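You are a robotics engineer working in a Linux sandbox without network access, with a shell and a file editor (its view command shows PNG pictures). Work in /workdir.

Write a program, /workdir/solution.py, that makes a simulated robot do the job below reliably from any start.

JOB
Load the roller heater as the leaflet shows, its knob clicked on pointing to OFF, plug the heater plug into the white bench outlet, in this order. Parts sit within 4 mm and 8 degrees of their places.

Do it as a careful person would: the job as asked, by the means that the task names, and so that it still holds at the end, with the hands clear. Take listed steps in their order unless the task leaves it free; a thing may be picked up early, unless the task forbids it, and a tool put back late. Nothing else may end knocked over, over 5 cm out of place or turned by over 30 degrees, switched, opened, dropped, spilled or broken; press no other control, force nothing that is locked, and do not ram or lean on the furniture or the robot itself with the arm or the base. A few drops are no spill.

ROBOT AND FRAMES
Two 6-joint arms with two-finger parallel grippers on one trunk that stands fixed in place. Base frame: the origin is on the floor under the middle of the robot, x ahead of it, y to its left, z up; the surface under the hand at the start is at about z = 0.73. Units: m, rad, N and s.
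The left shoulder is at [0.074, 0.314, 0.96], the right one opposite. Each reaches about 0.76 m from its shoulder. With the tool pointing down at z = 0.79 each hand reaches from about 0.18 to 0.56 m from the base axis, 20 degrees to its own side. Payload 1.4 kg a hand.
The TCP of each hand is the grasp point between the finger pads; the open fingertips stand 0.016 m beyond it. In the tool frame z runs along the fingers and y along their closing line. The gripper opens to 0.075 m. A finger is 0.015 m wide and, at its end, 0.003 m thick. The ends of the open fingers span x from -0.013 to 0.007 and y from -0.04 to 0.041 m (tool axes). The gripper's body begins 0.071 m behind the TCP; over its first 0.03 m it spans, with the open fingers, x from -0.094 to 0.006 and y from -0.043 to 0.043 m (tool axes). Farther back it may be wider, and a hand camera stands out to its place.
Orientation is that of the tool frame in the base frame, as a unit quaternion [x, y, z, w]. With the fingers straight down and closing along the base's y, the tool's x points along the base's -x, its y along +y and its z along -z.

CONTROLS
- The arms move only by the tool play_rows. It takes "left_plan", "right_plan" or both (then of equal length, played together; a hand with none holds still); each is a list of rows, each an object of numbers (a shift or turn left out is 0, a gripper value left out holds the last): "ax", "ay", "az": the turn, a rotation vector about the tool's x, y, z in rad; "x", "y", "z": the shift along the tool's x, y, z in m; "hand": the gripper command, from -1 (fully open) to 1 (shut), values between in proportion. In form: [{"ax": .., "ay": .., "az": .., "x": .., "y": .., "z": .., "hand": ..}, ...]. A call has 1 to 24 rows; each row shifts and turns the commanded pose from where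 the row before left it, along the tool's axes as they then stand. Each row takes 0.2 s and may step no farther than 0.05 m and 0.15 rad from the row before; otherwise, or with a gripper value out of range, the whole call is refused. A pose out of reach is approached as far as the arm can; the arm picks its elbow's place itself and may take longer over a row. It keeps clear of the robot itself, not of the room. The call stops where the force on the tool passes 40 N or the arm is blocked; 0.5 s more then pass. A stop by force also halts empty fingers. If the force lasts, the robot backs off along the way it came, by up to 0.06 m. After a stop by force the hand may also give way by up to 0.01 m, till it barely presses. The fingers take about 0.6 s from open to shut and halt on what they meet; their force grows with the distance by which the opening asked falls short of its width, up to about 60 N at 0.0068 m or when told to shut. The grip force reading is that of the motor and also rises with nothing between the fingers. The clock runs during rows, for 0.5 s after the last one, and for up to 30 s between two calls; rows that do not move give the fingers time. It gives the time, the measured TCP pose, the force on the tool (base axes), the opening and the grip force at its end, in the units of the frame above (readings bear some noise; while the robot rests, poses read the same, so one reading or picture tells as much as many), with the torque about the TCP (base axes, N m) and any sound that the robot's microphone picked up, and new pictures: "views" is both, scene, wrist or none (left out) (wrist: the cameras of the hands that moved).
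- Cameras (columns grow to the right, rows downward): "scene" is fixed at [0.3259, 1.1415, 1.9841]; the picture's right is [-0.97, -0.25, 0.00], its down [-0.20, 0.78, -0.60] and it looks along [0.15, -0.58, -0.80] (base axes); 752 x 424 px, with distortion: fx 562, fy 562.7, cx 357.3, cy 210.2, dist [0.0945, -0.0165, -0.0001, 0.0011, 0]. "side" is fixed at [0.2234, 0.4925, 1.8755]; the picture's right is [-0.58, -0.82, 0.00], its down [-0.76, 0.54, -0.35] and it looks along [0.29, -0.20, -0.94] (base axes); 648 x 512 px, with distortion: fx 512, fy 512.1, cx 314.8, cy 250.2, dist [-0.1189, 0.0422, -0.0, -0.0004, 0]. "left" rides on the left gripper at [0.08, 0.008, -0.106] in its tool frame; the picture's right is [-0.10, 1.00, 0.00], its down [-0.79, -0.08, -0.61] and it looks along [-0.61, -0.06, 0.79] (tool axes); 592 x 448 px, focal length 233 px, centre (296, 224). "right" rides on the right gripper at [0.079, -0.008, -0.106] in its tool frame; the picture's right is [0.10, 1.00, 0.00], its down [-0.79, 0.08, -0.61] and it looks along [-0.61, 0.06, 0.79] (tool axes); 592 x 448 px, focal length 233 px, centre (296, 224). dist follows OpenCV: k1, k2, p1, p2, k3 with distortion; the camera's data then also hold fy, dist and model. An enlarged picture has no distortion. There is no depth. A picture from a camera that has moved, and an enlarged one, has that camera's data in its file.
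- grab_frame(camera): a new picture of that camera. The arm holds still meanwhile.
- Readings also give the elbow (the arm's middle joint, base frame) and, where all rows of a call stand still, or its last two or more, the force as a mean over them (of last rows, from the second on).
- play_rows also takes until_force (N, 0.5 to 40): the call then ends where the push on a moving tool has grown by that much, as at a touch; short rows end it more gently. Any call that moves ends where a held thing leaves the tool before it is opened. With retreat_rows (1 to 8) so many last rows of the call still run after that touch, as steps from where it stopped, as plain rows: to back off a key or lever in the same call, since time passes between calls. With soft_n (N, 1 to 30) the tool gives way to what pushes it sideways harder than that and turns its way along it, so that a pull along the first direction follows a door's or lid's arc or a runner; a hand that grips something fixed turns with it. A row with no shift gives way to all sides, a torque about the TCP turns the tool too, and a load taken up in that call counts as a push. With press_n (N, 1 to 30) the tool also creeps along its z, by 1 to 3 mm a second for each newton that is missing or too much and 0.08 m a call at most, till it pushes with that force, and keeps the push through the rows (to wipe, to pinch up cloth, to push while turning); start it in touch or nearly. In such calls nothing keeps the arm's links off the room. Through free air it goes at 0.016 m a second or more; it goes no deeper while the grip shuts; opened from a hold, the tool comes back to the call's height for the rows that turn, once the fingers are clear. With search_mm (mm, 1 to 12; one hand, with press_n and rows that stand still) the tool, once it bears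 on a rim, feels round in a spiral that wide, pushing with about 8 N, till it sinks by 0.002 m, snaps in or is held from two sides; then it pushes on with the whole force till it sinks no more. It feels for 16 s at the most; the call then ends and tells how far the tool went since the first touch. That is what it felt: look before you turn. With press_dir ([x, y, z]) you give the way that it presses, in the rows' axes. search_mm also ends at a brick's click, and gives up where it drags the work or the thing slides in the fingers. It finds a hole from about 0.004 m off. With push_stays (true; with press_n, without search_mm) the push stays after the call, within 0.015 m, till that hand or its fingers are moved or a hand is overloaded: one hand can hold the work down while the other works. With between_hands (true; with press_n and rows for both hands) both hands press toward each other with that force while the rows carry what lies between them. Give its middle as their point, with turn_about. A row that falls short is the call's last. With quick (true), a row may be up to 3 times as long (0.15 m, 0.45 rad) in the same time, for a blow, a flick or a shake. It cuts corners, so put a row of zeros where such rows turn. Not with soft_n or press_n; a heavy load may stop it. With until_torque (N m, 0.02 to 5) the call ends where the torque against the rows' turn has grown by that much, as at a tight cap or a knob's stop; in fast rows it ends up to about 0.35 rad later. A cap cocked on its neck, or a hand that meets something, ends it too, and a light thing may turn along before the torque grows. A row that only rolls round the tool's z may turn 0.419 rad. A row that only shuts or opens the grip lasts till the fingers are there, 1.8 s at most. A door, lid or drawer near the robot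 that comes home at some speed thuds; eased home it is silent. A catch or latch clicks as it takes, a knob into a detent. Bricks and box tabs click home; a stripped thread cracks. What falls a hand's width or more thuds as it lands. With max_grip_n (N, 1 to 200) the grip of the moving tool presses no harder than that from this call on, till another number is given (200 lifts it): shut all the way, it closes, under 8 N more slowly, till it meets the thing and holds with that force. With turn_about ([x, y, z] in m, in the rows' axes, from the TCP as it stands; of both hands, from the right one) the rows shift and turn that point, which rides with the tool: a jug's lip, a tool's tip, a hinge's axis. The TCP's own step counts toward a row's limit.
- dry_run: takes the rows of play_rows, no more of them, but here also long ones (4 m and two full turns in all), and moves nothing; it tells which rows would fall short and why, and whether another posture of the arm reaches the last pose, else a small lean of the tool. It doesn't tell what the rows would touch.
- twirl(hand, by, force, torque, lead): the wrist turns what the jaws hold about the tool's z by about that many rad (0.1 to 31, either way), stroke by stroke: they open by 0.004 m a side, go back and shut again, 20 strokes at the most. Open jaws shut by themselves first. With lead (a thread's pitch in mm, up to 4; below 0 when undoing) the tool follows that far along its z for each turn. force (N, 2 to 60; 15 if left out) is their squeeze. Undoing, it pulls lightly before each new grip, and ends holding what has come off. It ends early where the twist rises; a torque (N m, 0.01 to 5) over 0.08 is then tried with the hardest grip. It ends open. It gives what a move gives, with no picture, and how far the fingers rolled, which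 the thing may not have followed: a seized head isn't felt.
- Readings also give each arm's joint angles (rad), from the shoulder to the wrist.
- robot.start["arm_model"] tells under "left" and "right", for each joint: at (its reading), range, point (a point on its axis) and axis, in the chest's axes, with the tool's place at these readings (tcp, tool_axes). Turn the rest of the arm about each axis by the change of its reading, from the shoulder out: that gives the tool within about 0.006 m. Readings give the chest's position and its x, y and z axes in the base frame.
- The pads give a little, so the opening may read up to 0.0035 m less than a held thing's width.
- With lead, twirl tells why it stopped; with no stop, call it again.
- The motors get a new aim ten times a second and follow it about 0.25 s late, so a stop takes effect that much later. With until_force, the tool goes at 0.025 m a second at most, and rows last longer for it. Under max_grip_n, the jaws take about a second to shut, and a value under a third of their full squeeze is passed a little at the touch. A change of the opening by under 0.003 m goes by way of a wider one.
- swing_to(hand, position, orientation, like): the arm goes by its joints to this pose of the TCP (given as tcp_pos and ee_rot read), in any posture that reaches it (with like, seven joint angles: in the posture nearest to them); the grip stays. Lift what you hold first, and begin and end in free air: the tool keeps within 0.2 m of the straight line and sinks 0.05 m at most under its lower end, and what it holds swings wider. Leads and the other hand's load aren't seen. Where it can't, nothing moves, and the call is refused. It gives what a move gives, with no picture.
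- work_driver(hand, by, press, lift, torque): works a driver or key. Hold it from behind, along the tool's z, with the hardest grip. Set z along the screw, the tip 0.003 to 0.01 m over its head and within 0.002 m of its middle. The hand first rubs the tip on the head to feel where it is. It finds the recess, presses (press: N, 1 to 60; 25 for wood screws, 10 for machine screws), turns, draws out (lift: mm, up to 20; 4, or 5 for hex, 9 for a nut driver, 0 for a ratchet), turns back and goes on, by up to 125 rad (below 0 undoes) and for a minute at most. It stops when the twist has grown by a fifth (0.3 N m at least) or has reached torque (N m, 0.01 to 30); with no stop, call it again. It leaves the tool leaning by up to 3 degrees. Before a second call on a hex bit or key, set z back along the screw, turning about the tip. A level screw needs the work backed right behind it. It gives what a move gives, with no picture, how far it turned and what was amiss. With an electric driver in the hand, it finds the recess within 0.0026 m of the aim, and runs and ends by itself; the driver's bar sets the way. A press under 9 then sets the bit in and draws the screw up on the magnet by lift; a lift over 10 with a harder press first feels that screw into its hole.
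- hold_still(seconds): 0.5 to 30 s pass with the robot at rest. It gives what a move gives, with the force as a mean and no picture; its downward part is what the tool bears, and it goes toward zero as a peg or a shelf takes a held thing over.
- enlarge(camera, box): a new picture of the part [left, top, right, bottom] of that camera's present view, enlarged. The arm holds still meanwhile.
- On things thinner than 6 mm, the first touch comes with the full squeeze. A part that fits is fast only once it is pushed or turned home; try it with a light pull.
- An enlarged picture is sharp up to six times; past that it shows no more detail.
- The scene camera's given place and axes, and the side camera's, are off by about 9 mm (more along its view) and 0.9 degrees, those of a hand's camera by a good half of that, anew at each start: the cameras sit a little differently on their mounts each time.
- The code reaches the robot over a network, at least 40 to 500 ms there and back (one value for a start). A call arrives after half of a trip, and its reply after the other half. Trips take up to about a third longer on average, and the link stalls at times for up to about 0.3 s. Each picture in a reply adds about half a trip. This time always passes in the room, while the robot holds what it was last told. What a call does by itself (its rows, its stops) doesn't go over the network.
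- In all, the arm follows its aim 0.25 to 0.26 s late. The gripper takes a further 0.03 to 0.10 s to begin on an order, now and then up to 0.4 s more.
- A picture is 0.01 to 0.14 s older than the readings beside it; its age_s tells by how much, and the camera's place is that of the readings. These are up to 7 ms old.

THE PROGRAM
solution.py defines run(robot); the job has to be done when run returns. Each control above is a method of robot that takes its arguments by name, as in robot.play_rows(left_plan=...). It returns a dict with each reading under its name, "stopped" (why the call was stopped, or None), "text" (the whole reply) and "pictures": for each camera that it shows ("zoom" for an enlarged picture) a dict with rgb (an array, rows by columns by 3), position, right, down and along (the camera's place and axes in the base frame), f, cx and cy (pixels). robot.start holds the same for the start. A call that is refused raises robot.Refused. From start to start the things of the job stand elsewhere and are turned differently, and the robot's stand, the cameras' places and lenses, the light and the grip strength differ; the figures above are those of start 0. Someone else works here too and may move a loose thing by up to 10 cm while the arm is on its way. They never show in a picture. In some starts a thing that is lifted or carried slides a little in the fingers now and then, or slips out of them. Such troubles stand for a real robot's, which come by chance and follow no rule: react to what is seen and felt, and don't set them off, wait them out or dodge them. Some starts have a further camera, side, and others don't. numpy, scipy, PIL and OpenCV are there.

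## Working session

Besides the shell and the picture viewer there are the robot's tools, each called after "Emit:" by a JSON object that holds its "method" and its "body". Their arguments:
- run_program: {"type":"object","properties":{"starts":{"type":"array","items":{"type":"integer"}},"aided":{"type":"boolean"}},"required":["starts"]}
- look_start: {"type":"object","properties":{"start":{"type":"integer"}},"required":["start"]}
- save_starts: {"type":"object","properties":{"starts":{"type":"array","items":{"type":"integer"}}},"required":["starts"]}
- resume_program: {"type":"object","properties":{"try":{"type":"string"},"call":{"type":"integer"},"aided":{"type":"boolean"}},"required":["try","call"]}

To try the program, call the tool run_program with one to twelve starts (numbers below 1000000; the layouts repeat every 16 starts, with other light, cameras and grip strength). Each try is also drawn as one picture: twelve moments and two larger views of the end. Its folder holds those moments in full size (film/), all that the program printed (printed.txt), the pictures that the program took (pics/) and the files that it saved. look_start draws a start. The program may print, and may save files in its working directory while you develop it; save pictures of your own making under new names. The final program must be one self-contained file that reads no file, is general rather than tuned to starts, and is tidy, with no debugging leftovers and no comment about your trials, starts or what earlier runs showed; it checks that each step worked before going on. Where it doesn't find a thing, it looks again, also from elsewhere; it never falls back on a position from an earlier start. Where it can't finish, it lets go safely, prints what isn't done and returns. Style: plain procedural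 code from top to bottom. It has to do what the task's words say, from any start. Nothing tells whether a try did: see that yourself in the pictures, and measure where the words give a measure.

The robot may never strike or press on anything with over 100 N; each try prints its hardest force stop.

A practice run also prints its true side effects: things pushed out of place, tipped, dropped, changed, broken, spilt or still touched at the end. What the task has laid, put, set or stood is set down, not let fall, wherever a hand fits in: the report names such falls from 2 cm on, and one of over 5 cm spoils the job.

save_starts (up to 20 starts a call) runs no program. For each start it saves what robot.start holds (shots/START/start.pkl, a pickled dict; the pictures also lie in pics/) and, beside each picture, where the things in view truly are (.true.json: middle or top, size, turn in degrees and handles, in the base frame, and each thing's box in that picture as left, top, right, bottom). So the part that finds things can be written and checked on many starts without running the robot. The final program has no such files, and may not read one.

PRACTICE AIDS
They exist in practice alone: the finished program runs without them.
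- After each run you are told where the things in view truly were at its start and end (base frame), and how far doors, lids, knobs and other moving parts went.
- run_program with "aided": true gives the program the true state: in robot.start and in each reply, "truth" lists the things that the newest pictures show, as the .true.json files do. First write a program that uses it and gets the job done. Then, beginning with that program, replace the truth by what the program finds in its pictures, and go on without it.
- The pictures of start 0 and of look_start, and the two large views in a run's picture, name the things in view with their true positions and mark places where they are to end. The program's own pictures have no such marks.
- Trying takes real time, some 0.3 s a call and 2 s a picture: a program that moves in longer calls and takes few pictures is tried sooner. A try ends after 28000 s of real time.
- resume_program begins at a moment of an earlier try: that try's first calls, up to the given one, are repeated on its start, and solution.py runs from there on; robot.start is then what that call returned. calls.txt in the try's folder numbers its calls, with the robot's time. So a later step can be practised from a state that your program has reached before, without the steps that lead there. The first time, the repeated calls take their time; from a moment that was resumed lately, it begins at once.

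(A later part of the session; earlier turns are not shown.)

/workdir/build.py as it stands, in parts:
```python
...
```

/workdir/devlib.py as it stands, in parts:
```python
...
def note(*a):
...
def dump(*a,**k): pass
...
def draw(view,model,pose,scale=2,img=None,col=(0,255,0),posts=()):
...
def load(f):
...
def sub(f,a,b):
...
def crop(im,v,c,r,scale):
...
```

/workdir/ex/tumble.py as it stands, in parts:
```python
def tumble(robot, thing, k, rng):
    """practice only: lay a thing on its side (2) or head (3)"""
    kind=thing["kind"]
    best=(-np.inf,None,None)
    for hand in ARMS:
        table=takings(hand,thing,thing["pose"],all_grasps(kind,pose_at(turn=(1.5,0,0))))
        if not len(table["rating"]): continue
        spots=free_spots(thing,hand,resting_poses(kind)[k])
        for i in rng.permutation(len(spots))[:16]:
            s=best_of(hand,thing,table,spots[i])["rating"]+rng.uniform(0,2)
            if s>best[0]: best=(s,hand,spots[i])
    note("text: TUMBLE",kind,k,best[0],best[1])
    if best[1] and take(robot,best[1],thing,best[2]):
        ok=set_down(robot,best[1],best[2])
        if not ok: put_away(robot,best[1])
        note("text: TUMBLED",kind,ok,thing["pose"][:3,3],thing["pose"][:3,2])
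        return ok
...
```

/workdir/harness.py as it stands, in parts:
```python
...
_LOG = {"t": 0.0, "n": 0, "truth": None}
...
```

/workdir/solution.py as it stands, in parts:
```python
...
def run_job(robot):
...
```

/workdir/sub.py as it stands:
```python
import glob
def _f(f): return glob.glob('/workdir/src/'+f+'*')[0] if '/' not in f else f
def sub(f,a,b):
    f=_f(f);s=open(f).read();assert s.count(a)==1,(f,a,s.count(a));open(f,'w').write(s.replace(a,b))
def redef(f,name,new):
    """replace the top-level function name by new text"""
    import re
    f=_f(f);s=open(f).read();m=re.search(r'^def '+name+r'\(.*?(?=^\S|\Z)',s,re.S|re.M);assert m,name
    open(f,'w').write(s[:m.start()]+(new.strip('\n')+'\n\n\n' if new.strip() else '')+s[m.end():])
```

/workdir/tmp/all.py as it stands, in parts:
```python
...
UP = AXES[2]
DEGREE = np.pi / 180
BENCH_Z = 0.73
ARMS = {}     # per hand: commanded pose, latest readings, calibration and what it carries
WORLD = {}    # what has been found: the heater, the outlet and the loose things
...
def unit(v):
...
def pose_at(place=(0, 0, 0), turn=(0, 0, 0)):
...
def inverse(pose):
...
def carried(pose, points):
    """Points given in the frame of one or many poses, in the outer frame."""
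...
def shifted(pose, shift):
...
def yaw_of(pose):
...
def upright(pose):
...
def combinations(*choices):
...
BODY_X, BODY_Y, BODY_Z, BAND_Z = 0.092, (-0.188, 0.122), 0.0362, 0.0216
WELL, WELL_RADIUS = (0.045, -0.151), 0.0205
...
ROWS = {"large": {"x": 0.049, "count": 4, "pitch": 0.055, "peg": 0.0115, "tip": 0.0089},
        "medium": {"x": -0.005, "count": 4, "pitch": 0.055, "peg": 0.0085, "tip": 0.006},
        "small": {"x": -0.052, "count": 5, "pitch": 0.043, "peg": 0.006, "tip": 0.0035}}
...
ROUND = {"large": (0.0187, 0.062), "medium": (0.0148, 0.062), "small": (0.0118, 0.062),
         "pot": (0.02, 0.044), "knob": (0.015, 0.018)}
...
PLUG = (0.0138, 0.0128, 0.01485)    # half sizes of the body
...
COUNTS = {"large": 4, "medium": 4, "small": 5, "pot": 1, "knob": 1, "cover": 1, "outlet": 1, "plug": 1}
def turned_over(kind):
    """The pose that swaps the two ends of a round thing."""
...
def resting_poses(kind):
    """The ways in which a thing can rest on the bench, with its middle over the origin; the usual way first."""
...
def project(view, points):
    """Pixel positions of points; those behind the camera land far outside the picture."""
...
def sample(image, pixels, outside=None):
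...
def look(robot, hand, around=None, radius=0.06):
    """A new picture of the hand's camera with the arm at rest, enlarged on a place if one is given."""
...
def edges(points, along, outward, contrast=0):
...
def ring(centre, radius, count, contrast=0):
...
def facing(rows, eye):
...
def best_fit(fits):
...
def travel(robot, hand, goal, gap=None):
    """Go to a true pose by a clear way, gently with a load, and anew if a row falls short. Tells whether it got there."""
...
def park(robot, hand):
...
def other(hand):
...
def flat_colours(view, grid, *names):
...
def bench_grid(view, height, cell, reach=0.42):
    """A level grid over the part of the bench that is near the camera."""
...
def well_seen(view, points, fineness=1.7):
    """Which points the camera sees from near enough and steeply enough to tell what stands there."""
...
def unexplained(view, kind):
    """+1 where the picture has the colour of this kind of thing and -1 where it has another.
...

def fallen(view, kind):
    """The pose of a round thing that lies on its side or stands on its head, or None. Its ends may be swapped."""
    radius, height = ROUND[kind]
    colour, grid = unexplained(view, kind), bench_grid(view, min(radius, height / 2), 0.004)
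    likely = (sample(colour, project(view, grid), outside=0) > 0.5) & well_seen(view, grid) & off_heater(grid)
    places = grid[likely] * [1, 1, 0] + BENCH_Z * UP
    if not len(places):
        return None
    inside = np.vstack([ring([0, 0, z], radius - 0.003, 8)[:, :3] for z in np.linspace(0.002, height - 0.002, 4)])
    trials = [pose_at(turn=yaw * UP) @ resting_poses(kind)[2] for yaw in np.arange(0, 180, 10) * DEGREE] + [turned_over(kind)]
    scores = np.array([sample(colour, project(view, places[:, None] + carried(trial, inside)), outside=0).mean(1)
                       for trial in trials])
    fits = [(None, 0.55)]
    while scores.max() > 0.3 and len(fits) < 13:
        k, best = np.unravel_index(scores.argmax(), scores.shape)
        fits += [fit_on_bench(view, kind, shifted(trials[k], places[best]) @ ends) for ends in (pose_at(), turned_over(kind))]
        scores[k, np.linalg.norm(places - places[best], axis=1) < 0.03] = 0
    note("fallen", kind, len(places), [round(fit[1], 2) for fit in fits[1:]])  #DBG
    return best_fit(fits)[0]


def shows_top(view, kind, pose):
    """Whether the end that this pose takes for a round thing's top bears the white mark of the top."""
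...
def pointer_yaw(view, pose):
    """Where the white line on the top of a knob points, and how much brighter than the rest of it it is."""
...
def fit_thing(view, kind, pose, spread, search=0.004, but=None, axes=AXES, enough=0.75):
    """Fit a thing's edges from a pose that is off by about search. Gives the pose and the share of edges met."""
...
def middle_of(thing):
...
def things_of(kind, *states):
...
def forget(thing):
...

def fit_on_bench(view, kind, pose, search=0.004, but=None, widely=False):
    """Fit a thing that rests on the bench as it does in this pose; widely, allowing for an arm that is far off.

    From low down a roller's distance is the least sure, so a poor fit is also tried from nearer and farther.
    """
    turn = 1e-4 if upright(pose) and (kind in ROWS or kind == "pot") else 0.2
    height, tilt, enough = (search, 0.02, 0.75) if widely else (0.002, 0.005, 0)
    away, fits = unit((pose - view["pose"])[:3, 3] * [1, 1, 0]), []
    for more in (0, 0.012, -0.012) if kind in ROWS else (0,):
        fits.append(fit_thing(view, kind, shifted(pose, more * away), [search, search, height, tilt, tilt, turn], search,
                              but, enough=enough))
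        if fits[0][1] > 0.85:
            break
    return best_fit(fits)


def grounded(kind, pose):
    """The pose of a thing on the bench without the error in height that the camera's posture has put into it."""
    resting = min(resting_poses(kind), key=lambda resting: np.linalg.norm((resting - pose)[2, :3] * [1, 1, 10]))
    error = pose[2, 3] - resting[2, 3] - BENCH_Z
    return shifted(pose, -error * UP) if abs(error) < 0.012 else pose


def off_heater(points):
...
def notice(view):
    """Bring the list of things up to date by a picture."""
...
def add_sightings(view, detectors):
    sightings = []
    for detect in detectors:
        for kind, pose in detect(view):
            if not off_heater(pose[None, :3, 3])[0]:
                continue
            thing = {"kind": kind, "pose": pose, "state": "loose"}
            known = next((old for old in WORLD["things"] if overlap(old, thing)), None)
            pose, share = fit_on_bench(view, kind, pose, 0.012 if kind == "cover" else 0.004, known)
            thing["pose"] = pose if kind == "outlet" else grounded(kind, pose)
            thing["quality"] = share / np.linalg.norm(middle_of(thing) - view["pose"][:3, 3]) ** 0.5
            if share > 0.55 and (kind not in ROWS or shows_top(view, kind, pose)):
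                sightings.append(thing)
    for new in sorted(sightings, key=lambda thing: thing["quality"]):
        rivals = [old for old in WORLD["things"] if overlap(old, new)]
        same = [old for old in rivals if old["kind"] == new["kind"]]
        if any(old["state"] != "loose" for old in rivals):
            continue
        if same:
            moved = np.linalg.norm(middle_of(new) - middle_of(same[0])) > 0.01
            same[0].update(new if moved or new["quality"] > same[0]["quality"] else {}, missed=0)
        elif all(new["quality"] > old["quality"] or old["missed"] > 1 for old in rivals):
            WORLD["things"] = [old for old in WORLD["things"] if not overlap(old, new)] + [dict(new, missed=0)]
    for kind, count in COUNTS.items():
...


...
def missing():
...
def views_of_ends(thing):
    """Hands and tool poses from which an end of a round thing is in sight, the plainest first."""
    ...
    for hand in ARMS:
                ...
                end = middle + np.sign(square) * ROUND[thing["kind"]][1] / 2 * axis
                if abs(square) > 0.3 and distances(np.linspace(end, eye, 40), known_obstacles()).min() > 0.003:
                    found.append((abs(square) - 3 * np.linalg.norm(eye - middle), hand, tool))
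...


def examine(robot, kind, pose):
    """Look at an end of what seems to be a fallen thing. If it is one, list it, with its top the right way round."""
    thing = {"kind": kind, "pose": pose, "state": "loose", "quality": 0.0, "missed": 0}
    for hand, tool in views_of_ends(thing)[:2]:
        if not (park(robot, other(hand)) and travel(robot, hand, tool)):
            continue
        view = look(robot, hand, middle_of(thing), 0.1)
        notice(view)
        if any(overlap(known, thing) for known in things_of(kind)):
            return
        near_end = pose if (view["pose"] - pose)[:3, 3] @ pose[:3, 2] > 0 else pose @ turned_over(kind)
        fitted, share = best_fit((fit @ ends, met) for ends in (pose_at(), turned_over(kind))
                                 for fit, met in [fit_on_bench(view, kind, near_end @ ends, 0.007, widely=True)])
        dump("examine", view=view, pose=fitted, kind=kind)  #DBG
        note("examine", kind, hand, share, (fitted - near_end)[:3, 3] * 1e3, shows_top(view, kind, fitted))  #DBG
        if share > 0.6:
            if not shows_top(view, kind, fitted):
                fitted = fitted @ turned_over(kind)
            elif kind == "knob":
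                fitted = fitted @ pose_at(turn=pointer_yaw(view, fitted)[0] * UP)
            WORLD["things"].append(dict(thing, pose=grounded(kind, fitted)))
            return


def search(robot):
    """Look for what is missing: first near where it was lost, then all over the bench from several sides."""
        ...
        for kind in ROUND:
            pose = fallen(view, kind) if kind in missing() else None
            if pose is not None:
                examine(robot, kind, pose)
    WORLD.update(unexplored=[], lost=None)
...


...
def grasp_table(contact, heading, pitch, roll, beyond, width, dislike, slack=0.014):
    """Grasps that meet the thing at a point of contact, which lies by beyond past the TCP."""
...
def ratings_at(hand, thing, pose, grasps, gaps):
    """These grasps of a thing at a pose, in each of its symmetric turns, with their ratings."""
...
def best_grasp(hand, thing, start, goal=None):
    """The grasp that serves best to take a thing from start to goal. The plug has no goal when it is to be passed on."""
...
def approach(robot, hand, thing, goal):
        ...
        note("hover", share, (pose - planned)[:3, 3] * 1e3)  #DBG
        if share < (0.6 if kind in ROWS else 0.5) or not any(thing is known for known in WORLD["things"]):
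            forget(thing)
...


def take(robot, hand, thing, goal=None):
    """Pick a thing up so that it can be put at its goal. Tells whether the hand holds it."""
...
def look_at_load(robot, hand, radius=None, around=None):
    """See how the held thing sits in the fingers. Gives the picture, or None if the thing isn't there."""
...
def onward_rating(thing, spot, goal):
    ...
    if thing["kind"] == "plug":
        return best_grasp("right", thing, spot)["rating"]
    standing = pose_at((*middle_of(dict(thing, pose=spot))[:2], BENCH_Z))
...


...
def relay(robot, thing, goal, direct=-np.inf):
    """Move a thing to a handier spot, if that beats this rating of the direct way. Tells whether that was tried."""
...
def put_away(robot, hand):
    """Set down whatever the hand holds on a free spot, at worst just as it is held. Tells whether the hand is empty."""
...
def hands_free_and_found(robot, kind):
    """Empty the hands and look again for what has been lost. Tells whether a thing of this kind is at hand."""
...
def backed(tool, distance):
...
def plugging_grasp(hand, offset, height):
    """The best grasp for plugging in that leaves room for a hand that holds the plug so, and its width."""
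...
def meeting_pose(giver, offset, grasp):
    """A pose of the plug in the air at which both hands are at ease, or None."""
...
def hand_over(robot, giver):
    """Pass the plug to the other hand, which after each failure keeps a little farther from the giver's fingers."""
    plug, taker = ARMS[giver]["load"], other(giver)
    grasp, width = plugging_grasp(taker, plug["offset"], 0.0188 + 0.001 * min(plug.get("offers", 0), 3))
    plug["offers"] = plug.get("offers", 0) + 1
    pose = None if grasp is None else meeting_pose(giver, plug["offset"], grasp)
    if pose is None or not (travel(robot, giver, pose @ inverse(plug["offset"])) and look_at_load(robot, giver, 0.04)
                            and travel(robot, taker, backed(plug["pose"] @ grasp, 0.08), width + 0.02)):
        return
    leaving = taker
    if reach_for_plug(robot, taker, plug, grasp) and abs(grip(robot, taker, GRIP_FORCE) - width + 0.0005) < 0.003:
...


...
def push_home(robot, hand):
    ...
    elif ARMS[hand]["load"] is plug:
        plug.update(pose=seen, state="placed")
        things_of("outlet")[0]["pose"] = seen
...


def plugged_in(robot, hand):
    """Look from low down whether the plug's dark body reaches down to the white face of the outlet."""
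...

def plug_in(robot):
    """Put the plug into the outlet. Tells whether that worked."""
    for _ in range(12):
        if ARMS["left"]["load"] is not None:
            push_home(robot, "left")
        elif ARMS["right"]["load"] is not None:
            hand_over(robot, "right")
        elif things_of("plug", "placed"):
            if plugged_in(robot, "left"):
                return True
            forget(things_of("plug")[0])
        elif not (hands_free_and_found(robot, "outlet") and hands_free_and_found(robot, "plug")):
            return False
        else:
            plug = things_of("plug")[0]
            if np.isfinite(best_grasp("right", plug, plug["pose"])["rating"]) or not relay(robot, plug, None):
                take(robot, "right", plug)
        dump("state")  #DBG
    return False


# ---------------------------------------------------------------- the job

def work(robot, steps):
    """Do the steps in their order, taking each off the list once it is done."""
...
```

View /workdir/tmp/a.png

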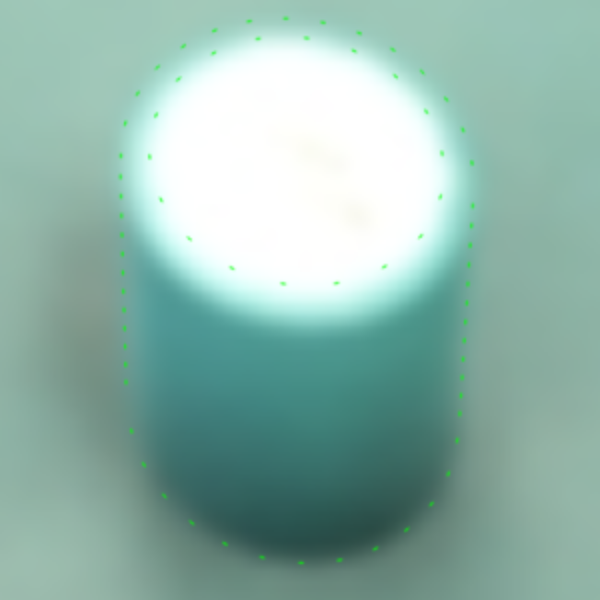

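```bash
cd /workdir && cat > e3.py <<'E'
from sub import *
sub('44','''            if share > 0.55 and (kind not in ROWS or shows_top(view, kind, pose)):
''','''            if confirmed(view, kind, pose, share) and (kind not in ROWS or shows_top(view, kind, pose)):
''')
sub('44','''def grounded(kind, pose):''','''def confirmed(view, kind, pose, share):
    """Whether a fit met enough edges. Bright light washes out those of the pot's lid, so its colour counts too."""
    if kind == "pot" and upright(pose) and share > 0.3:
        side = ring(pose[:3, 3] + ROUND[kind][1] / 2 * UP, ROUND[kind][0], 24)
        if flat_colours(view, side[facing(side, view["pose"][:3, 3]), :3], kind)[0].sum() > 4:
            return True
    return share > 0.55


def grounded(kind, pose):''')
sub('60','''        if share < (0.6 if kind in ROWS else 0.5) or not any(thing is known for known in WORLD["things"]):''',
'''        there = share >= 0.6 if kind in ROWS else share >= 0.5 or confirmed(view, kind, pose, share)
        if not (there and any(thing is known for known in WORLD["things"])):''')
redef('42','fallen','''
def fallen(view, kind):
    """Find a round thing by its colour alone, however it rests; its ends may be swapped. Gives its fit, or None and 0."""
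    radius, height = ROUND[kind]
    colour, grid = unexplained(view, kind), bench_grid(view, min(radius, height / 2), 0.004)
    likely = (sample(colour, project(view, grid), outside=0) > 0.5) & well_seen(view, grid) & off_heater(grid)
    places = grid[likely] * [1, 1, 0] + BENCH_Z * UP
    if not len(places):
        return None, 0
    inside = np.vstack([ring([0, 0, z], radius - 0.003, 8)[:, :3] for z in np.linspace(0.002, height - 0.002, 4)])
    trials = [pose_at(turn=yaw * UP) @ resting_poses(kind)[2] for yaw in np.arange(0, 180, 10) * DEGREE] + [pose_at()]
    scores = np.array([sample(colour, project(view, places[:, None] + carried(trial, inside)), outside=0).mean(1)
                       for trial in trials])
    fits = [(None, 0)]
    while scores.max() > 0.15 and len(fits) < 13:
        k, best = np.unravel_index(scores.argmax(), scores.shape)
        fits += [fit_on_bench(view, kind, shifted(trials[k], places[best]) @ ends, widely=True)
                 for ends in (pose_at(), turned_over(kind))]
        scores[k, np.linalg.norm(places - places[best], axis=1) < 0.03] = 0
    note("fallen", kind, len(places), [round(fit[1], 2) for fit in fits[1:]])  #DBG
    return best_fit(fits)
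''')
redef('45','examine','''
def examine(robot, kind, pose):
    """Look closer at what may be a fallen thing, and at an end of it. If it is one, list it with its top the right way."""
    thing = {"kind": kind, "pose": pose, "state": "loose", "quality": 0.0, "missed": 0}
    for attempt in range(3):
        for hand, tool in views_of_ends(thing)[attempt:attempt + 1]:
            if not (park(robot, other(hand)) and travel(robot, hand, tool)):
                continue
            view = look(robot, hand, middle_of(thing), 0.1)
            notice(view)
            pose, share = fallen(view, kind)
            if kind not in missing() or pose is None:
                return
            pose = pose if (view["pose"] - pose)[:3, 3] @ pose[:3, 2] > 0 else pose @ turned_over(kind)
            dump("examine", view=view, pose=pose, kind=kind)  #DBG
            note("examine", kind, hand, share, pose[:3, 3], pose[:3, 2], shows_top(view, kind, pose))  #DBG
            if share < 0.6:
                continue
            thing["pose"] = grounded(kind, pose)
            if unit(view["pose"][:3, 3] - carried(pose, ROUND[kind][1] * UP)) @ pose[:3, 2] > 0.25:
                turn = pose_at(turn=pointer_yaw(view, pose)[0] * UP) if kind == "knob" else pose_at()
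                thing["pose"] = thing["pose"] @ (turn if shows_top(view, kind, pose) else turned_over(kind))
                WORLD["things"].append(thing)
                return
''')
sub('45','''            pose = fallen(view, kind) if kind in missing() else None
            if pose is not None:
''','''            pose, share = fallen(view, kind) if kind in missing() else (None, 0)
            if share > 0.4:
''')
sub('45','abs(square) > 0.3 and','abs(square) > 0.4 and')
sub('/workdir/ex/tumble.py','''    if best[1] and take(robot,best[1],thing,best[2]):
''','''    ag=globals()["all_grasps"];globals()["all_grasps"]=lambda k,p:ag(k,pose_at(turn=(1.5,0,0)))
    got=best[1] and take(robot,best[1],thing,best[2]);globals()["all_grasps"]=ag
    if got:
''')
E
python e3.py; python t85.py 2>&1 | grep -v "None \[\]"; cat > t86.py <<'E'
exec(open('devlib.py').read())
VERB=False
# plug in each roll: is there a way in?
for f in sorted(glob.glob('runs/040*/d*_world.pkl')):
    d=load(f);WORLD['things']=[t for t in WORLD['things'] if t['kind'] in('plug','outlet')]
    plug=things_of('plug')[0];p0=plug['pose'];base=p0@inverse(resting_poses('plug')[0]);out=[]
    for k in range(4):
        plug.update(pose=base@resting_poses('plug')[k],state='loose');ARMS['right']['load']=None
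        g=best_grasp('right',plug,plug['pose'])
        if np.isinf(g['rating']): out.append('nograsp');continue
        plug.update(state='held',offset=inverse(g['hold']));ARMS['right']['load']=plug
        gr,w=plugging_grasp('left',plug['offset'],0.0188)
        if gr is None: out.append('noplug');continue
        m=meeting_pose('right',plug['offset'],gr);out.append('nomeet' if m is None else 'ok')
    print(f[5:17],np.round(yaw_of(things_of('outlet')[0]['pose'])/DEGREE),p0[:3,2],out)
E
python t86.py
```

```text
Traceback (most recent call last):
  File "/workdir/t85.py", line 7, in <module>
    notice(v);print(f,missing(),None if p is None else (p[:3,3],p[:3,2]),[(q[:2,3],round(fit_on_bench(v,k,q)[1],2)) for k,q in det(v) if k=='pot'])
                                                        ~^^^^^^
TypeError: tuple indices must be integers or slices, not tuple
040_start402 44.0 [ 0.989 -0.147 -0.   ] ['ok', 'noplug', 'ok', 'noplug']
040_start412 48.0 [ 0.952 -0.305 -0.   ] ['ok', 'noplug', 'ok', 'noplug']
040_start414 44.0 [ 0.996 -0.087 -0.   ] ['ok', 'noplug', 'ok', 'noplug']
040_start416 43.0 [ 0.968 -0.252  0.   ] ['ok', 'noplug', 'ok', 'noplug']
040_start425 43.0 [ 0.988 -0.157 -0.   ] ['ok', 'noplug', 'ok', 'noplug']
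040_start426 44.0 [ 0.962 -0.273 -0.   ] ['ok', 'noplug', 'ok', 'noplug']
040_start429 47.0 [ 0.991 -0.133 -0.   ] ['ok', 'noplug', 'ok', 'noplug']
040_start431 42.0 [ 0.983 -0.182 -0.   ] ['ok', 'noplug', 'ok', 'noplug']
```

```bash
cd /workdir && cat > t86.py <<'E'
exec(open('devlib.py').read())
VERB=False
for f in sorted(glob.glob('runs/040*/d*_world.pkl')):
    d=load(f);WORLD['things']=[t for t in WORLD['things'] if t['kind'] in('plug','outlet')]
    WORLD['things'].append(dict(kind='cover',pose=WORLD['heater']@pose_at(BODY_Z*UP),state='placed'));WORLD['things'].append(dict(kind='pot',pose=WORLD['heater']@pose_at((*WELL,BAND_Z)),state='placed'))
    plug=things_of('plug')[0];p0=plug['pose'];base=p0@inverse(resting_poses('plug')[0]);out=[]
    for k in (1,3):
      for b in (base,pose_at((.47,-.03,BENCH_Z),-.6*UP)):
        plug.update(pose=b@resting_poses('plug')[k],state='loose');ARMS['left']['load']=None
        g=best_grasp('left',plug,plug['pose'])
        if np.isinf(g['rating']): out.append('nograsp');continue
        plug.update(state='held',offset=inverse(g['hold']));ARMS['left']['load']=plug
        gr,w=plugging_grasp('right',plug['offset'],0.0188)
        if gr is None: out.append('noplug');continue
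        m=meeting_pose('left',plug['offset'],gr);out.append('nomeet' if m is None else 'ok')
    print(f[5:17],things_of('outlet')[0]['pose'][:2,3],p0[:2,3],out)
ims=[]
for r in sorted(glob.glob('runs/038*')+glob.glob('runs/04[04]*')):
    d=load(r+'/d*_hover.pkl')
    if d['kind']!='plug': continue
    v=d['view'];p=d['pose']
    print(r,[round(fit_on_bench(v,'plug',p@pose_at(turn=k*np.pi/2*UP),but=things_of('plug')[0])[1],2) for k in range(4)])
    ims.append(crop(draw(v,plug_edges,p,4),v,p[:3,3],.04,4))
cv2.imwrite('tmp/a.png',np.hstack(ims[:6]))
E
python t86.py
```

```text
040_start402 [ 0.616 -0.064] [ 0.571 -0.169] ['nograsp', 'nograsp', 'nograsp', 'nograsp']
040_start412 [0.614 0.009] [ 0.595 -0.12 ] ['ok', 'nograsp', 'ok', 'nograsp']
040_start414 [ 0.618 -0.068] [ 0.584 -0.184] ['nograsp', 'nograsp', 'nograsp', 'nograsp']
040_start416 [ 0.627 -0.023] [ 0.572 -0.137] ['ok', 'nograsp', 'ok', 'nograsp']
040_start425 [ 0.581 -0.029] [ 0.548 -0.155] ['ok', 'nograsp', 'ok', 'nograsp']
040_start426 [0.621 0.083] [ 0.565 -0.024] ['ok', 'nograsp', 'ok', 'nograsp']
040_start429 [0.544 0.02 ] [ 0.453 -0.084] ['ok', 'nograsp', 'ok', 'nograsp']
040_start431 [0.628 0.006] [ 0.61  -0.124] ['nograsp', 'nograsp', 'nograsp', 'nograsp']
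runs/040_start402 [0.93, 0.46, 0.73, 0.47]
runs/040_start412 [0.77, 0.41, 0.63, 0.43]
runs/040_start414 [0.88, 0.45, 0.7, 0.38]
runs/040_start416 [0.83, 0.45, 0.71, 0.49]
runs/040_start425 [0.89, 0.43, 0.68, 0.48]
runs/040_start426 [0.91, 0.43, 0.7, 0.46]
runs/040_start429 [0.95, 0.46, 0.73, 0.46]
runs/040_start431 [0.91, 0.45, 0.7, 0.48]
runs/044_start512 [0.93, 0.49, 0.74, 0.52]
runs/044_start515 [0.87, 0.43, 0.7, 0.5]
runs/044_start519 [0.8, 0.46, 0.7, 0.48]
```

View /workdir/tmp/a.png

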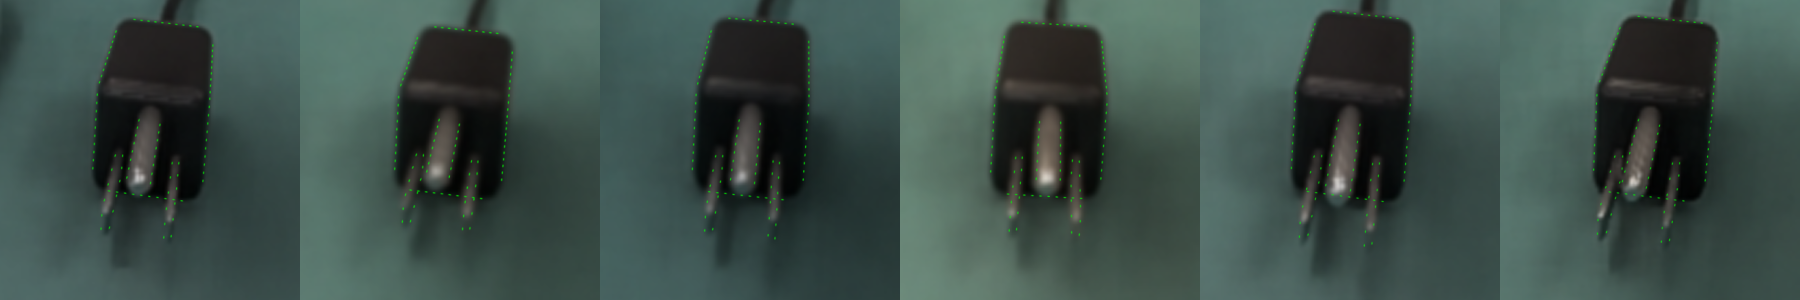

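```bash
cd /workdir && cat > e4.py <<'E'
from sub import *
redef('44','fit_on_bench','''
def fit_on_bench(view, kind, pose, search=0.004, but=None, widely=False):
    """Fit a thing that rests on the bench as it does in this pose; widely, allowing for an arm that is far off.

    A poor fit is tried again: a roller from nearer and farther, the plug lying on each of its other sides.
    """
    turn = 1e-4 if upright(pose) and (kind in ROWS or kind == "pot") else 0.2
    height, tilt, enough = (search, 0.02, 0.75) if widely else (0.002, 0.005, 0)
    away, fits = unit((pose - view["pose"])[:3, 3] * [1, 1, 0]), []
    others = ([shifted(pose, more * away) for more in (0.012, -0.012)] if kind in ROWS else
              [pose @ pose_at(turn=k * np.pi / 2 * UP) for k in (1, 2, 3)] if kind == "plug" else [])
    for guess in [pose] + others:
        fits.append(fit_thing(view, kind, guess, [search, search, height, tilt, tilt, turn], search, but, enough=enough))
        if fits[0][1] > 0.85:
            break
    return best_fit(fits)
''')
sub('70','''        return best_grasp("right", thing, spot)["rating"]''','''        return plug_lifter(thing, spot)[0]''')
redef('80','plugging_grasp','''
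def plugging_grasp(hand, plug, offset):
    """The best grasp for plugging in that leaves room for a hand that holds the plug so, and its width.

    After each failed handover it keeps a little farther from that hand's fingers.
    """
    sideways, height = abs(offset[1, 1]) > 0.7, 0.0188 + 0.001 * min(plug.get("offers", 0), 3)
    heading, pitch = combinations((90, 270) if sideways else (0, 180), np.arange(38, 56, 2))
    table = grasp_table((0, 0, height), heading, pitch, 0, 0.0065, 2 * PLUG[0 if sideways else 1], np.abs(pitch - 42) / 20)
    rated = ratings_at(hand, plug, things_of("outlet")[0]["pose"], table["tool"], table["gap"])[1]
    k = (rated[:, 0] - table["dislike"]).argmax()
    return (table["tool"][k], table["width"][k]) if np.isfinite(rated[k, 0]) else (None, None)


def plug_lifter(plug, pose):
    """The rating and the hand for lifting the plug from this pose so that the other hand can plug it in."""
    for hand in ("right", "left"):
        grasp = best_grasp(hand, plug, pose)
        if np.isfinite(grasp["rating"]) and plugging_grasp(other(hand), plug, inverse(grasp["hold"]))[0] is not None:
            return grasp["rating"], hand
    return -np.inf, None
''')
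sub('80','''    """Pass the plug to the other hand, which after each failure keeps a little farther from the giver's fingers."""
    plug, taker = ARMS[giver]["load"], other(giver)
    grasp, width = plugging_grasp(taker, plug["offset"], 0.0188 + 0.001 * min(plug.get("offers", 0), 3))
    plug["offers"] = plug.get("offers", 0) + 1
    pose = None if grasp is None else meeting_pose(giver, plug["offset"], grasp)
    if pose is None or not (travel(robot, giver, pose @ inverse(plug["offset"])) and look_at_load(robot, giver, 0.04)
                            and travel(robot, taker, backed(plug["pose"] @ grasp, 0.08), width + 0.02)):
        return
''','''    """Pass the plug to the other hand, or lay it down again if that hand has no way to take it."""
    plug, taker = ARMS[giver]["load"], other(giver)
    grasp, width = plugging_grasp(taker, plug, plug["offset"])
    plug["offers"] = plug.get("offers", 0) + 1
    pose = None if grasp is None else meeting_pose(giver, plug["offset"], grasp)
    if pose is None:
        put_away(robot, giver)
        return
    if not (travel(robot, giver, pose @ inverse(plug["offset"])) and look_at_load(robot, giver, 0.04)
            and travel(robot, taker, backed(plug["pose"] @ grasp, 0.08), width + 0.02)):
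        return
''')
sub('80','plug.update(pose=seen, state="placed")','plug.update(pose=seen, state="placed", hand=hand)')
redef('80','plug_in','''
def plug_in(robot):
    """Put the plug into the outlet. Tells whether that worked."""
    for _ in range(16):
        holder = next((hand for hand, arm in ARMS.items() if arm["load"] is not None), None)
        if holder is not None:
            by_cord_end = ARMS[holder]["load"]["offset"][2, 2] < 0
            (push_home if by_cord_end else hand_over)(robot, holder)
        elif things_of("plug", "placed"):
            if plugged_in(robot, things_of("plug")[0]["hand"]):
                return True
            forget(things_of("plug")[0])
        elif not (hands_free_and_found(robot, "outlet") and hands_free_and_found(robot, "plug")):
            return False
        else:
            plug = things_of("plug")[0]
            lifter = plug_lifter(plug, plug["pose"])[1]
            if lifter is not None:
                take(robot, lifter, plug)
            elif not relay(robot, plug, None):
                forget(plug)
        dump("state")  #DBG
    return False
''')
E
python e4.py
cat > ex/drop2.py <<'E'
def experiment(robot):
    """practice only: open the fingers in mid-carry now and then"""
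    rng=np.random.default_rng(int(abs(robot.start["pictures"]["left"]["rgb"].astype(float).sum())))
    real=robot._r;state={"armed":False}
    class Dropper:
        start=real.start;Refused=real.Refused
        def __getattr__(s,name): return getattr(real,name)
        def play_rows(s,**k):
            key="left_plan" if "left_plan" in k else "right_plan";hand=key[:-5];rows=k[key]
            if state["armed"] and ARMS[hand]["load"] is not None and len(rows)>=14:
                state["armed"]=False;n=int(rng.integers(7,len(rows)-1))
                real.play_rows(**{key:rows[:n]+[dict(rows[n],hand=-0.9),rows[n+1],{}]});_LOG["n"]+=1
                r=dict(real.play_rows(**{key:[{}]}));r["stopped"]=f"DROP row {n} ({hand} hand): the held thing left the tool"
                note("text: DROP",ARMS[hand]["load"]["kind"],n)
                return r
            return real.play_rows(**k)
    robot._r=Dropper()
    lp=globals()["load_part"];pi=globals()["plug_in"]
    def lp2(robot,kind,x,y):
        state["armed"]=rng.random()<(0.4 if kind in ROWS else 0.8)
        if not lp(robot,kind,x,y):
            note("text: FAILED",kind);COUNTS[kind]-=1
            for t in things_of(kind,"loose"): forget(t)
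            WORLD["lost"]=None
        return True
    def pi2(robot):
        state["armed"]=True
        return pi(robot)
    se=globals()["search"]
    def se2(robot):
        if not se(robot):
            for kind in missing(): note("text: GONE",kind);COUNTS[kind]=len(things_of(kind))
    globals().update(load_part=lp2,plug_in=pi2,search=se2)
    run_job(robot)
E
python build.py ex/drop2.py
```

```text
(no output)
```

Emit:
{"method": "run_program", "body": {"starts": [513,514,515,517,519,520]}}

```text
start 513: the program ran to its end; ended at 872 s after 446 calls; force stops 0; side effects: none; picture: runs/045_start513/film.png
truly, at the start (base frame, m): large heated roller middle [0.33, 0.051, 0.761], turned 64.0 degrees; large heated roller middle [0.377, -0.134, 0.761], turned 84.0 degrees; large heated roller middle [0.713, 0.347, 0.761], turned -116.0 degrees; large heated roller middle [0.297, -0.083, 0.761], turned -55.0 degrees; medium heated roller middle [0.513, -0.08, 0.761], turned -48.0 degrees; medium heated roller middle [0.737, 0.131, 0.761], turned 143.0 degrees; medium heated roller middle [0.447, 0.154, 0.761], turned -94.0 degrees; medium heated roller middle [0.389, 0.265, 0.761], turned -14.0 degrees; small heated roller middle [0.367, 0.118, 0.761], turned 38.0 degrees; small heated roller middle [0.517, 0.13, 0.761], turned 170.0 degrees; small heated roller middle [0.441, 0.387, 0.761], turned 1.0 degrees; small heated roller middle [0.494, 0.025, 0.761], turned -97.0 degrees; small heated roller middle [0.356, 0.313, 0.761], turned 96.0 degrees; roller pin pot middle [0.408, 0.491, 0.752], turned -127.0 degrees; clear roller cover middle [0.621, 0.697, 0.779], turned -93.0 degrees; heat knob middle [0.457, 0.444,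 0.739], turned 51.0 degrees
truly, at the end (base frame, m): large heated roller middle [0.628, 0.298, 0.803], turned 101.0 degrees; large heated roller middle [0.377, -0.134, 0.761], turned 84.0 degrees; large heated roller middle [0.526, 0.314, 0.803], turned -163.0 degrees; large heated roller middle [0.437, 0.316, 0.761], turned 10.0 degrees; medium heated roller middle [0.513, -0.08, 0.761], turned -48.0 degrees; medium heated roller middle [0.737, 0.131, 0.761], turned 143.0 degrees; medium heated roller middle [0.447, 0.154, 0.761], turned -94.0 degrees; medium heated roller middle [0.389, 0.265, 0.761], turned -14.0 degrees; small heated roller middle [0.367, 0.118, 0.761], turned 38.0 degrees; small heated roller middle [0.517, 0.13, 0.761], turned 170.0 degrees; small heated roller middle [0.441, 0.387, 0.761], turned 1.0 degrees; small heated roller middle [0.494, 0.025, 0.761], turned -97.0 degrees; small heated roller middle [0.356, 0.313, 0.761], turned 96.0 degrees; roller pin pot middle [0.408, 0.491, 0.752], turned -127.0 degrees; clear roller cover middle [0.621, 0.697, 0.779], turned -93.0 degrees; heat knob middle [0.457, 0.444, 0.739], turned 51.0 degrees
Stopped early: Refused('the rows must be a list of 1 to 24 entries')
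Not in place: large roller, large roller, large roller, medium roller, medium roller, medium roller, medium roller, small roller, small roller, small roller, small roller, small roller, knob, pot, cover, plug

start 514: the program ran to its end; ended at 603 s after 309 calls; force stops 0; side effects: none; picture: runs/045_start514/film.png
truly, at the start (base frame, m): large heated roller middle [0.442, -0.094, 0.761], turned -117.0 degrees; large heated roller middle [0.344, 0.052, 0.761], turned -35.0 degrees; large heated roller middle [0.403, 0.113, 0.761], turned 99.0 degrees; large heated roller middle [0.461, -0.193, 0.761], turned -52.0 degrees; medium heated roller middle [0.359, -0.028, 0.761], turned 80.0 degrees; medium heated roller middle [0.507, -0.013, 0.761], turned 134.0 degrees; medium heated roller middle [0.632, -0.248, 0.761], turned 97.0 degrees; medium heated roller middle [0.395, 0.379, 0.761], turned -28.0 degrees; small heated roller middle [0.413, -0.28, 0.761], turned -171.0 degrees; small heated roller middle [0.34, -0.106, 0.761], turned 141.0 degrees; small heated roller middle [0.354, -0.178, 0.761], turned 53.0 degrees; small heated roller middle [0.431, 0.199, 0.761], turned 62.0 degrees; small heated roller middle [0.305, -0.133, 0.761], turned -156.0 degrees; roller pin pot middle [0.483, 0.654, 0.752], turned -117.0 degrees; clear roller cover middle [0.632, 0.551, 0.779], turned -104.0 degrees; heat knob middle [0.471, 0.447, 0.739], turned 125.0 degrees
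truly, at the end (base frame, m): large heated roller middle [0.638, 0.211, 0.803], turned -91.0 degrees; large heated roller middle [0.628, 0.157, 0.803], turned -6.0 degrees; large heated roller middle [0.521, 0.112, 0.797], turned 108.0 degrees; large heated roller middle [0.648, 0.265, 0.803], turned -22.0 degrees; medium heated roller middle [0.359, -0.028, 0.761], turned 80.0 degrees; medium heated roller middle [0.507, -0.013, 0.761], turned 134.0 degrees; medium heated roller middle [0.632, -0.248, 0.761], turned 97.0 degrees; medium heated roller middle [0.395, 0.379, 0.761], turned -28.0 degrees; small heated roller middle [0.413, -0.28, 0.761], turned -171.0 degrees; small heated roller middle [0.34, -0.106, 0.761], turned 141.0 degrees; small heated roller middle [0.354, -0.178, 0.761], turned 53.0 degrees; small heated roller middle [0.431, 0.199, 0.761], turned 62.0 degrees; small heated roller middle [0.305, -0.133, 0.761], turned -156.0 degrees; roller pin pot middle [0.483, 0.654, 0.752], turned -117.0 degrees; clear roller cover middle [0.632, 0.551, 0.779], turned -104.0 degrees; heat knob middle [0.471, 0.447, 0.739], turned 125.0 degrees
Stopped early: ValueError('max() iterable argument is empty')
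Not in place: medium roller, medium roller, medium roller, medium roller, small roller, small roller, small roller, small roller, small roller, knob, pot, cover, plug

start 515: the program ran to its end; ended at 1296 s after 659 calls; force stops 0; side effects: none; picture: runs/045_start515/film.png
truly, at the start (base frame, m): large heated roller middle [0.35, 0.126, 0.761], turned -117.0 degrees; large heated roller middle [0.405, 0.067, 0.761], turned 56.0 degrees; large heated roller middle [0.37, 0.195, 0.761], turned 131.0 degrees; large heated roller middle [0.287, -0.008, 0.761], turned 176.0 degrees; medium heated roller middle [0.395, -0.063, 0.761], turned 141.0 degrees; medium heated roller middle [0.379, 0.439, 0.761], turned 35.0 degrees; medium heated roller middle [0.324, -0.092, 0.761], turned -119.0 degrees; medium heated roller middle [0.469, 0.021, 0.761], turned -147.0 degrees; small heated roller middle [0.476, -0.219, 0.761], turned 164.0 degrees; small heated roller middle [0.335, 0.039, 0.761], turned 67.0 degrees; small heated roller middle [0.344, 0.261, 0.761], turned 77.0 degrees; small heated roller middle [0.264, 0.054, 0.761], turned -21.0 degrees; small heated roller middle [0.428, -0.007, 0.761], turned -108.0 degrees; roller pin pot middle [0.423, 0.714, 0.752], turned -158.0 degrees; clear roller cover middle [0.576, 0.754, 0.779], turned 135.0 degrees; heat knob middle [0.523, 0.553, 0.739], turned -62.0 degrees
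truly, at the end (base frame, m): large heated roller middle [0.593, 0.263, 0.803], turned -89.0 degrees; large heated roller middle [0.603, 0.318, 0.803], turned 135.0 degrees; large heated roller middle [0.623, 0.425, 0.803], turned 71.0 degrees; large heated roller middle [0.613, 0.372, 0.803], turned -76.0 degrees; medium heated roller middle [0.56, 0.381, 0.803], turned 171.0 degrees; medium heated roller middle [0.54, 0.272, 0.803], turned 14.0 degrees; medium heated roller middle [0.57, 0.435, 0.803], turned -70.0 degrees; medium heated roller middle [0.55, 0.327, 0.803], turned -157.0 degrees; small heated roller middle [0.524, 0.447, 0.803], turned -156.0 degrees; small heated roller middle [0.501, 0.32, 0.803], turned 96.0 degrees; small heated roller middle [0.493, 0.278, 0.803], turned 39.0 degrees; small heated roller middle [0.509, 0.362, 0.803], turned 37.0 degrees; small heated roller middle [0.517, 0.405, 0.803], turned -78.0 degrees; roller pin pot middle [0.423, 0.714, 0.752], turned -158.0 degrees; clear roller cover middle [0.576, 0.754, 0.779], turned 135.0 degrees; heat knob middle [0.524, 0.301, 0.781], turned -92.0 degrees
Stopped early: ValueError('max() iterable argument is empty')
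Not in place: pot, cover, plug

start 517: the program ran to its end; ended at 610 s after 281 calls; force stops 0; side effects: none; picture: runs/045_start517/film.png
truly, at the start (base frame, m): large heated roller middle [0.381, 0.25, 0.761], turned -34.0 degrees; large heated roller middle [0.412, -0.173, 0.761], turned -62.0 degrees; large heated roller middle [0.719, 0.15, 0.761], turned -103.0 degrees; large heated roller middle [0.362, -0.049, 0.761], turned -24.0 degrees; medium heated roller middle [0.494, 0.031, 0.761], turned -172.0 degrees; medium heated roller middle [0.44, 0.309, 0.761], turned -7.0 degrees; medium heated roller middle [0.289, 0.129, 0.761], turned -162.0 degrees; medium heated roller middle [0.4, 0.028, 0.761], turned -22.0 degrees; small heated roller middle [0.394, 0.352, 0.761], turned 170.0 degrees; small heated roller middle [0.47, -0.259, 0.761], turned 161.0 degrees; small heated roller middle [0.357, 0.19, 0.761], turned 43.0 degrees; small heated roller middle [0.321, -0.172, 0.761], turned -38.0 degrees; small heated roller middle [0.564, -0.257, 0.761], turned -40.0 degrees; roller pin pot middle [0.498, 0.527, 0.752], turned 145.0 degrees; clear roller cover middle [0.607, 0.651, 0.779], turned 132.0 degrees; heat knob middle [0.454, 0.449, 0.739], turned -20.0 degrees
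truly, at the end (base frame, m): large heated roller middle [0.594, 0.192, 0.803], turned -21.0 degrees; large heated roller middle [0.612, 0.3, 0.803], turned -26.0 degrees; large heated roller middle [0.68, 0.176, 0.748], turned -11.0 degrees; large heated roller middle [0.603, 0.246, 0.803], turned 9.0 degrees; medium heated roller middle [0.494, 0.031, 0.761], turned -172.0 degrees; medium heated roller middle [0.44, 0.309, 0.761], turned -7.0 degrees; medium heated roller middle [0.289, 0.129, 0.761], turned -162.0 degrees; medium heated roller middle [0.4, 0.028, 0.761], turned -22.0 degrees; small heated roller middle [0.394, 0.352, 0.761], turned 170.0 degrees; small heated roller middle [0.47, -0.259, 0.761], turned 161.0 degrees; small heated roller middle [0.357, 0.19, 0.761], turned 43.0 degrees; small heated roller middle [0.321, -0.172, 0.761], turned -38.0 degrees; small heated roller middle [0.564, -0.257, 0.761], turned -40.0 degrees; roller pin pot middle [0.498, 0.527, 0.752], turned 145.0 degrees; clear roller cover middle [0.607, 0.651, 0.779], turned 132.0 degrees; heat knob middle [0.454, 0.449, 0.739], turned -20.0 degrees
Stopped early: ValueError('max() iterable argument is empty')
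Not in place: medium roller, medium roller, medium roller, medium roller, small roller, small roller, small roller, small roller, small roller, knob, pot, cover, plug

start 519: the program ran to its end; ended at 177 s after 103 calls; force stops 0; side effects: none; picture: runs/045_start519/film.png
truly, at the start (base frame, m): large heated roller middle [0.378, 0.239, 0.761], turned 96.0 degrees; large heated roller middle [0.397, 0.166, 0.761], turned 124.0 degrees; large heated roller middle [0.518, 0.016, 0.761], turned 27.0 degrees; large heated roller middle [0.502, -0.215, 0.761], turned 153.0 degrees; medium heated roller middle [0.378, 0.073, 0.761], turned -1.0 degrees; medium heated roller middle [0.432, 0.043, 0.761], turned -63.0 degrees; medium heated roller middle [0.419, -0.099, 0.761], turned 129.0 degrees; medium heated roller middle [0.441, 0.42, 0.761], turned -33.0 degrees; small heated roller middle [0.423, -0.186, 0.761], turned 52.0 degrees; small heated roller middle [0.484, -0.087, 0.761], turned 170.0 degrees; small heated roller middle [0.465, -0.008, 0.761], turned -65.0 degrees; small heated roller middle [0.424, -0.033, 0.761], turned 118.0 degrees; small heated roller middle [0.384, -0.262, 0.761], turned -89.0 degrees; roller pin pot middle [0.574, 0.446, 0.752], turned -94.0 degrees; clear roller cover middle [0.651, 0.64, 0.779], turned -83.0 degrees; heat knob middle [0.484, 0.378, 0.739], turned -112.0 degrees
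truly, at the end (base frame, m): large heated roller middle [0.437, 0.295, 0.761], turned 105.0 degrees; large heated roller middle [0.397, 0.166, 0.761], turned 124.0 degrees; large heated roller middle [0.518, 0.016, 0.761], turned 27.0 degrees; large heated roller middle [0.502, -0.215, 0.761], turned 153.0 degrees; medium heated roller middle [0.378, 0.073, 0.761], turned -1.0 degrees; medium heated roller middle [0.432, 0.043, 0.761], turned -63.0 degrees; medium heated roller middle [0.419, -0.099, 0.761], turned 129.0 degrees; medium heated roller middle [0.441, 0.42, 0.761], turned -33.0 degrees; small heated roller middle [0.423, -0.186, 0.761], turned 52.0 degrees; small heated roller middle [0.484, -0.087, 0.761], turned 170.0 degrees; small heated roller middle [0.465, -0.008, 0.761], turned -65.0 degrees; small heated roller middle [0.424, -0.033, 0.761], turned 118.0 degrees; small heated roller middle [0.384, -0.262, 0.761], turned -89.0 degrees; roller pin pot middle [0.574, 0.446, 0.752], turned -94.0 degrees; clear roller cover middle [0.651, 0.64, 0.779], turned -83.0 degrees; heat knob middle [0.484, 0.378, 0.739], turned -112.0 degrees
Stopped early: Refused('the rows must be a list of 1 to 24 entries')
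Not in place: large roller, large roller, large roller, large roller, medium roller, medium roller, medium roller, medium roller, small roller, small roller, small roller, small roller, small roller, knob, pot, cover, plug

start 520: the program ran to its end; ended at 1076 s after 640 calls; force stops 0; side effects: none; picture: runs/045_start520/film.png
truly, at the start (base frame, m): large heated roller middle [0.459, 0.346, 0.761], turned 177.0 degrees; large heated roller middle [0.402, 0.06, 0.761], turned 6.0 degrees; large heated roller middle [0.687, 0.092, 0.761], turned 43.0 degrees; large heated roller middle [0.511, 0.048, 0.761], turned -140.0 degrees; medium heated roller middle [0.685, -0.169, 0.761], turned 67.0 degrees; medium heated roller middle [0.39, -0.086, 0.761], turned 54.0 degrees; medium heated roller middle [0.361, -0.156, 0.761], turned -59.0 degrees; medium heated roller middle [0.505, 0.417, 0.761], turned -25.0 degrees; small heated roller middle [0.481, -0.036, 0.761], turned -66.0 degrees; small heated roller middle [0.423, 0.127, 0.761], turned -8.0 degrees; small heated roller middle [0.389, 0.258, 0.761], turned 16.0 degrees; small heated roller middle [0.44, -0.198, 0.761], turned -159.0 degrees; small heated roller middle [0.436, 0.229, 0.761], turned -37.0 degrees; roller pin pot middle [0.457, 0.454, 0.752], turned 116.0 degrees; clear roller cover middle [0.568, 0.66, 0.779], turned -92.0 degrees; heat knob middle [0.385, 0.362, 0.739], turned 123.0 degrees
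truly, at the end (base frame, m): large heated roller middle [0.629, 0.228, 0.803], turned 161.0 degrees; large heated roller middle [0.658, 0.39, 0.803], turned 67.0 degrees; large heated roller middle [0.649, 0.336, 0.803], turned 21.0 degrees; large heated roller middle [0.639, 0.282, 0.803], turned -131.0 degrees; medium heated roller middle [0.605, 0.399, 0.803], turned 145.0 degrees; medium heated roller middle [0.586, 0.291, 0.803], turned 94.0 degrees; medium heated roller middle [0.595, 0.345, 0.803], turned -9.0 degrees; medium heated roller middle [0.575, 0.237, 0.803], turned -26.0 degrees; small heated roller middle [0.551, 0.369, 0.803], turned -38.0 degrees; small heated roller middle [0.544, 0.327, 0.803], turned 11.0 degrees; small heated roller middle [0.528, 0.242, 0.803], turned 15.0 degrees; small heated roller middle [0.56, 0.412, 0.803], turned -119.0 degrees; small heated roller middle [0.537, 0.284, 0.803], turned -38.0 degrees; roller pin pot middle [0.612, 0.161, 0.774], turned 103.0 degrees; clear roller cover middle [0.594, 0.318, 0.815], turned -100.0 degrees; heat knob middle [0.524, 0.177, 0.775], turned -101.0 degrees
The heater is loaded and plugged in.
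```

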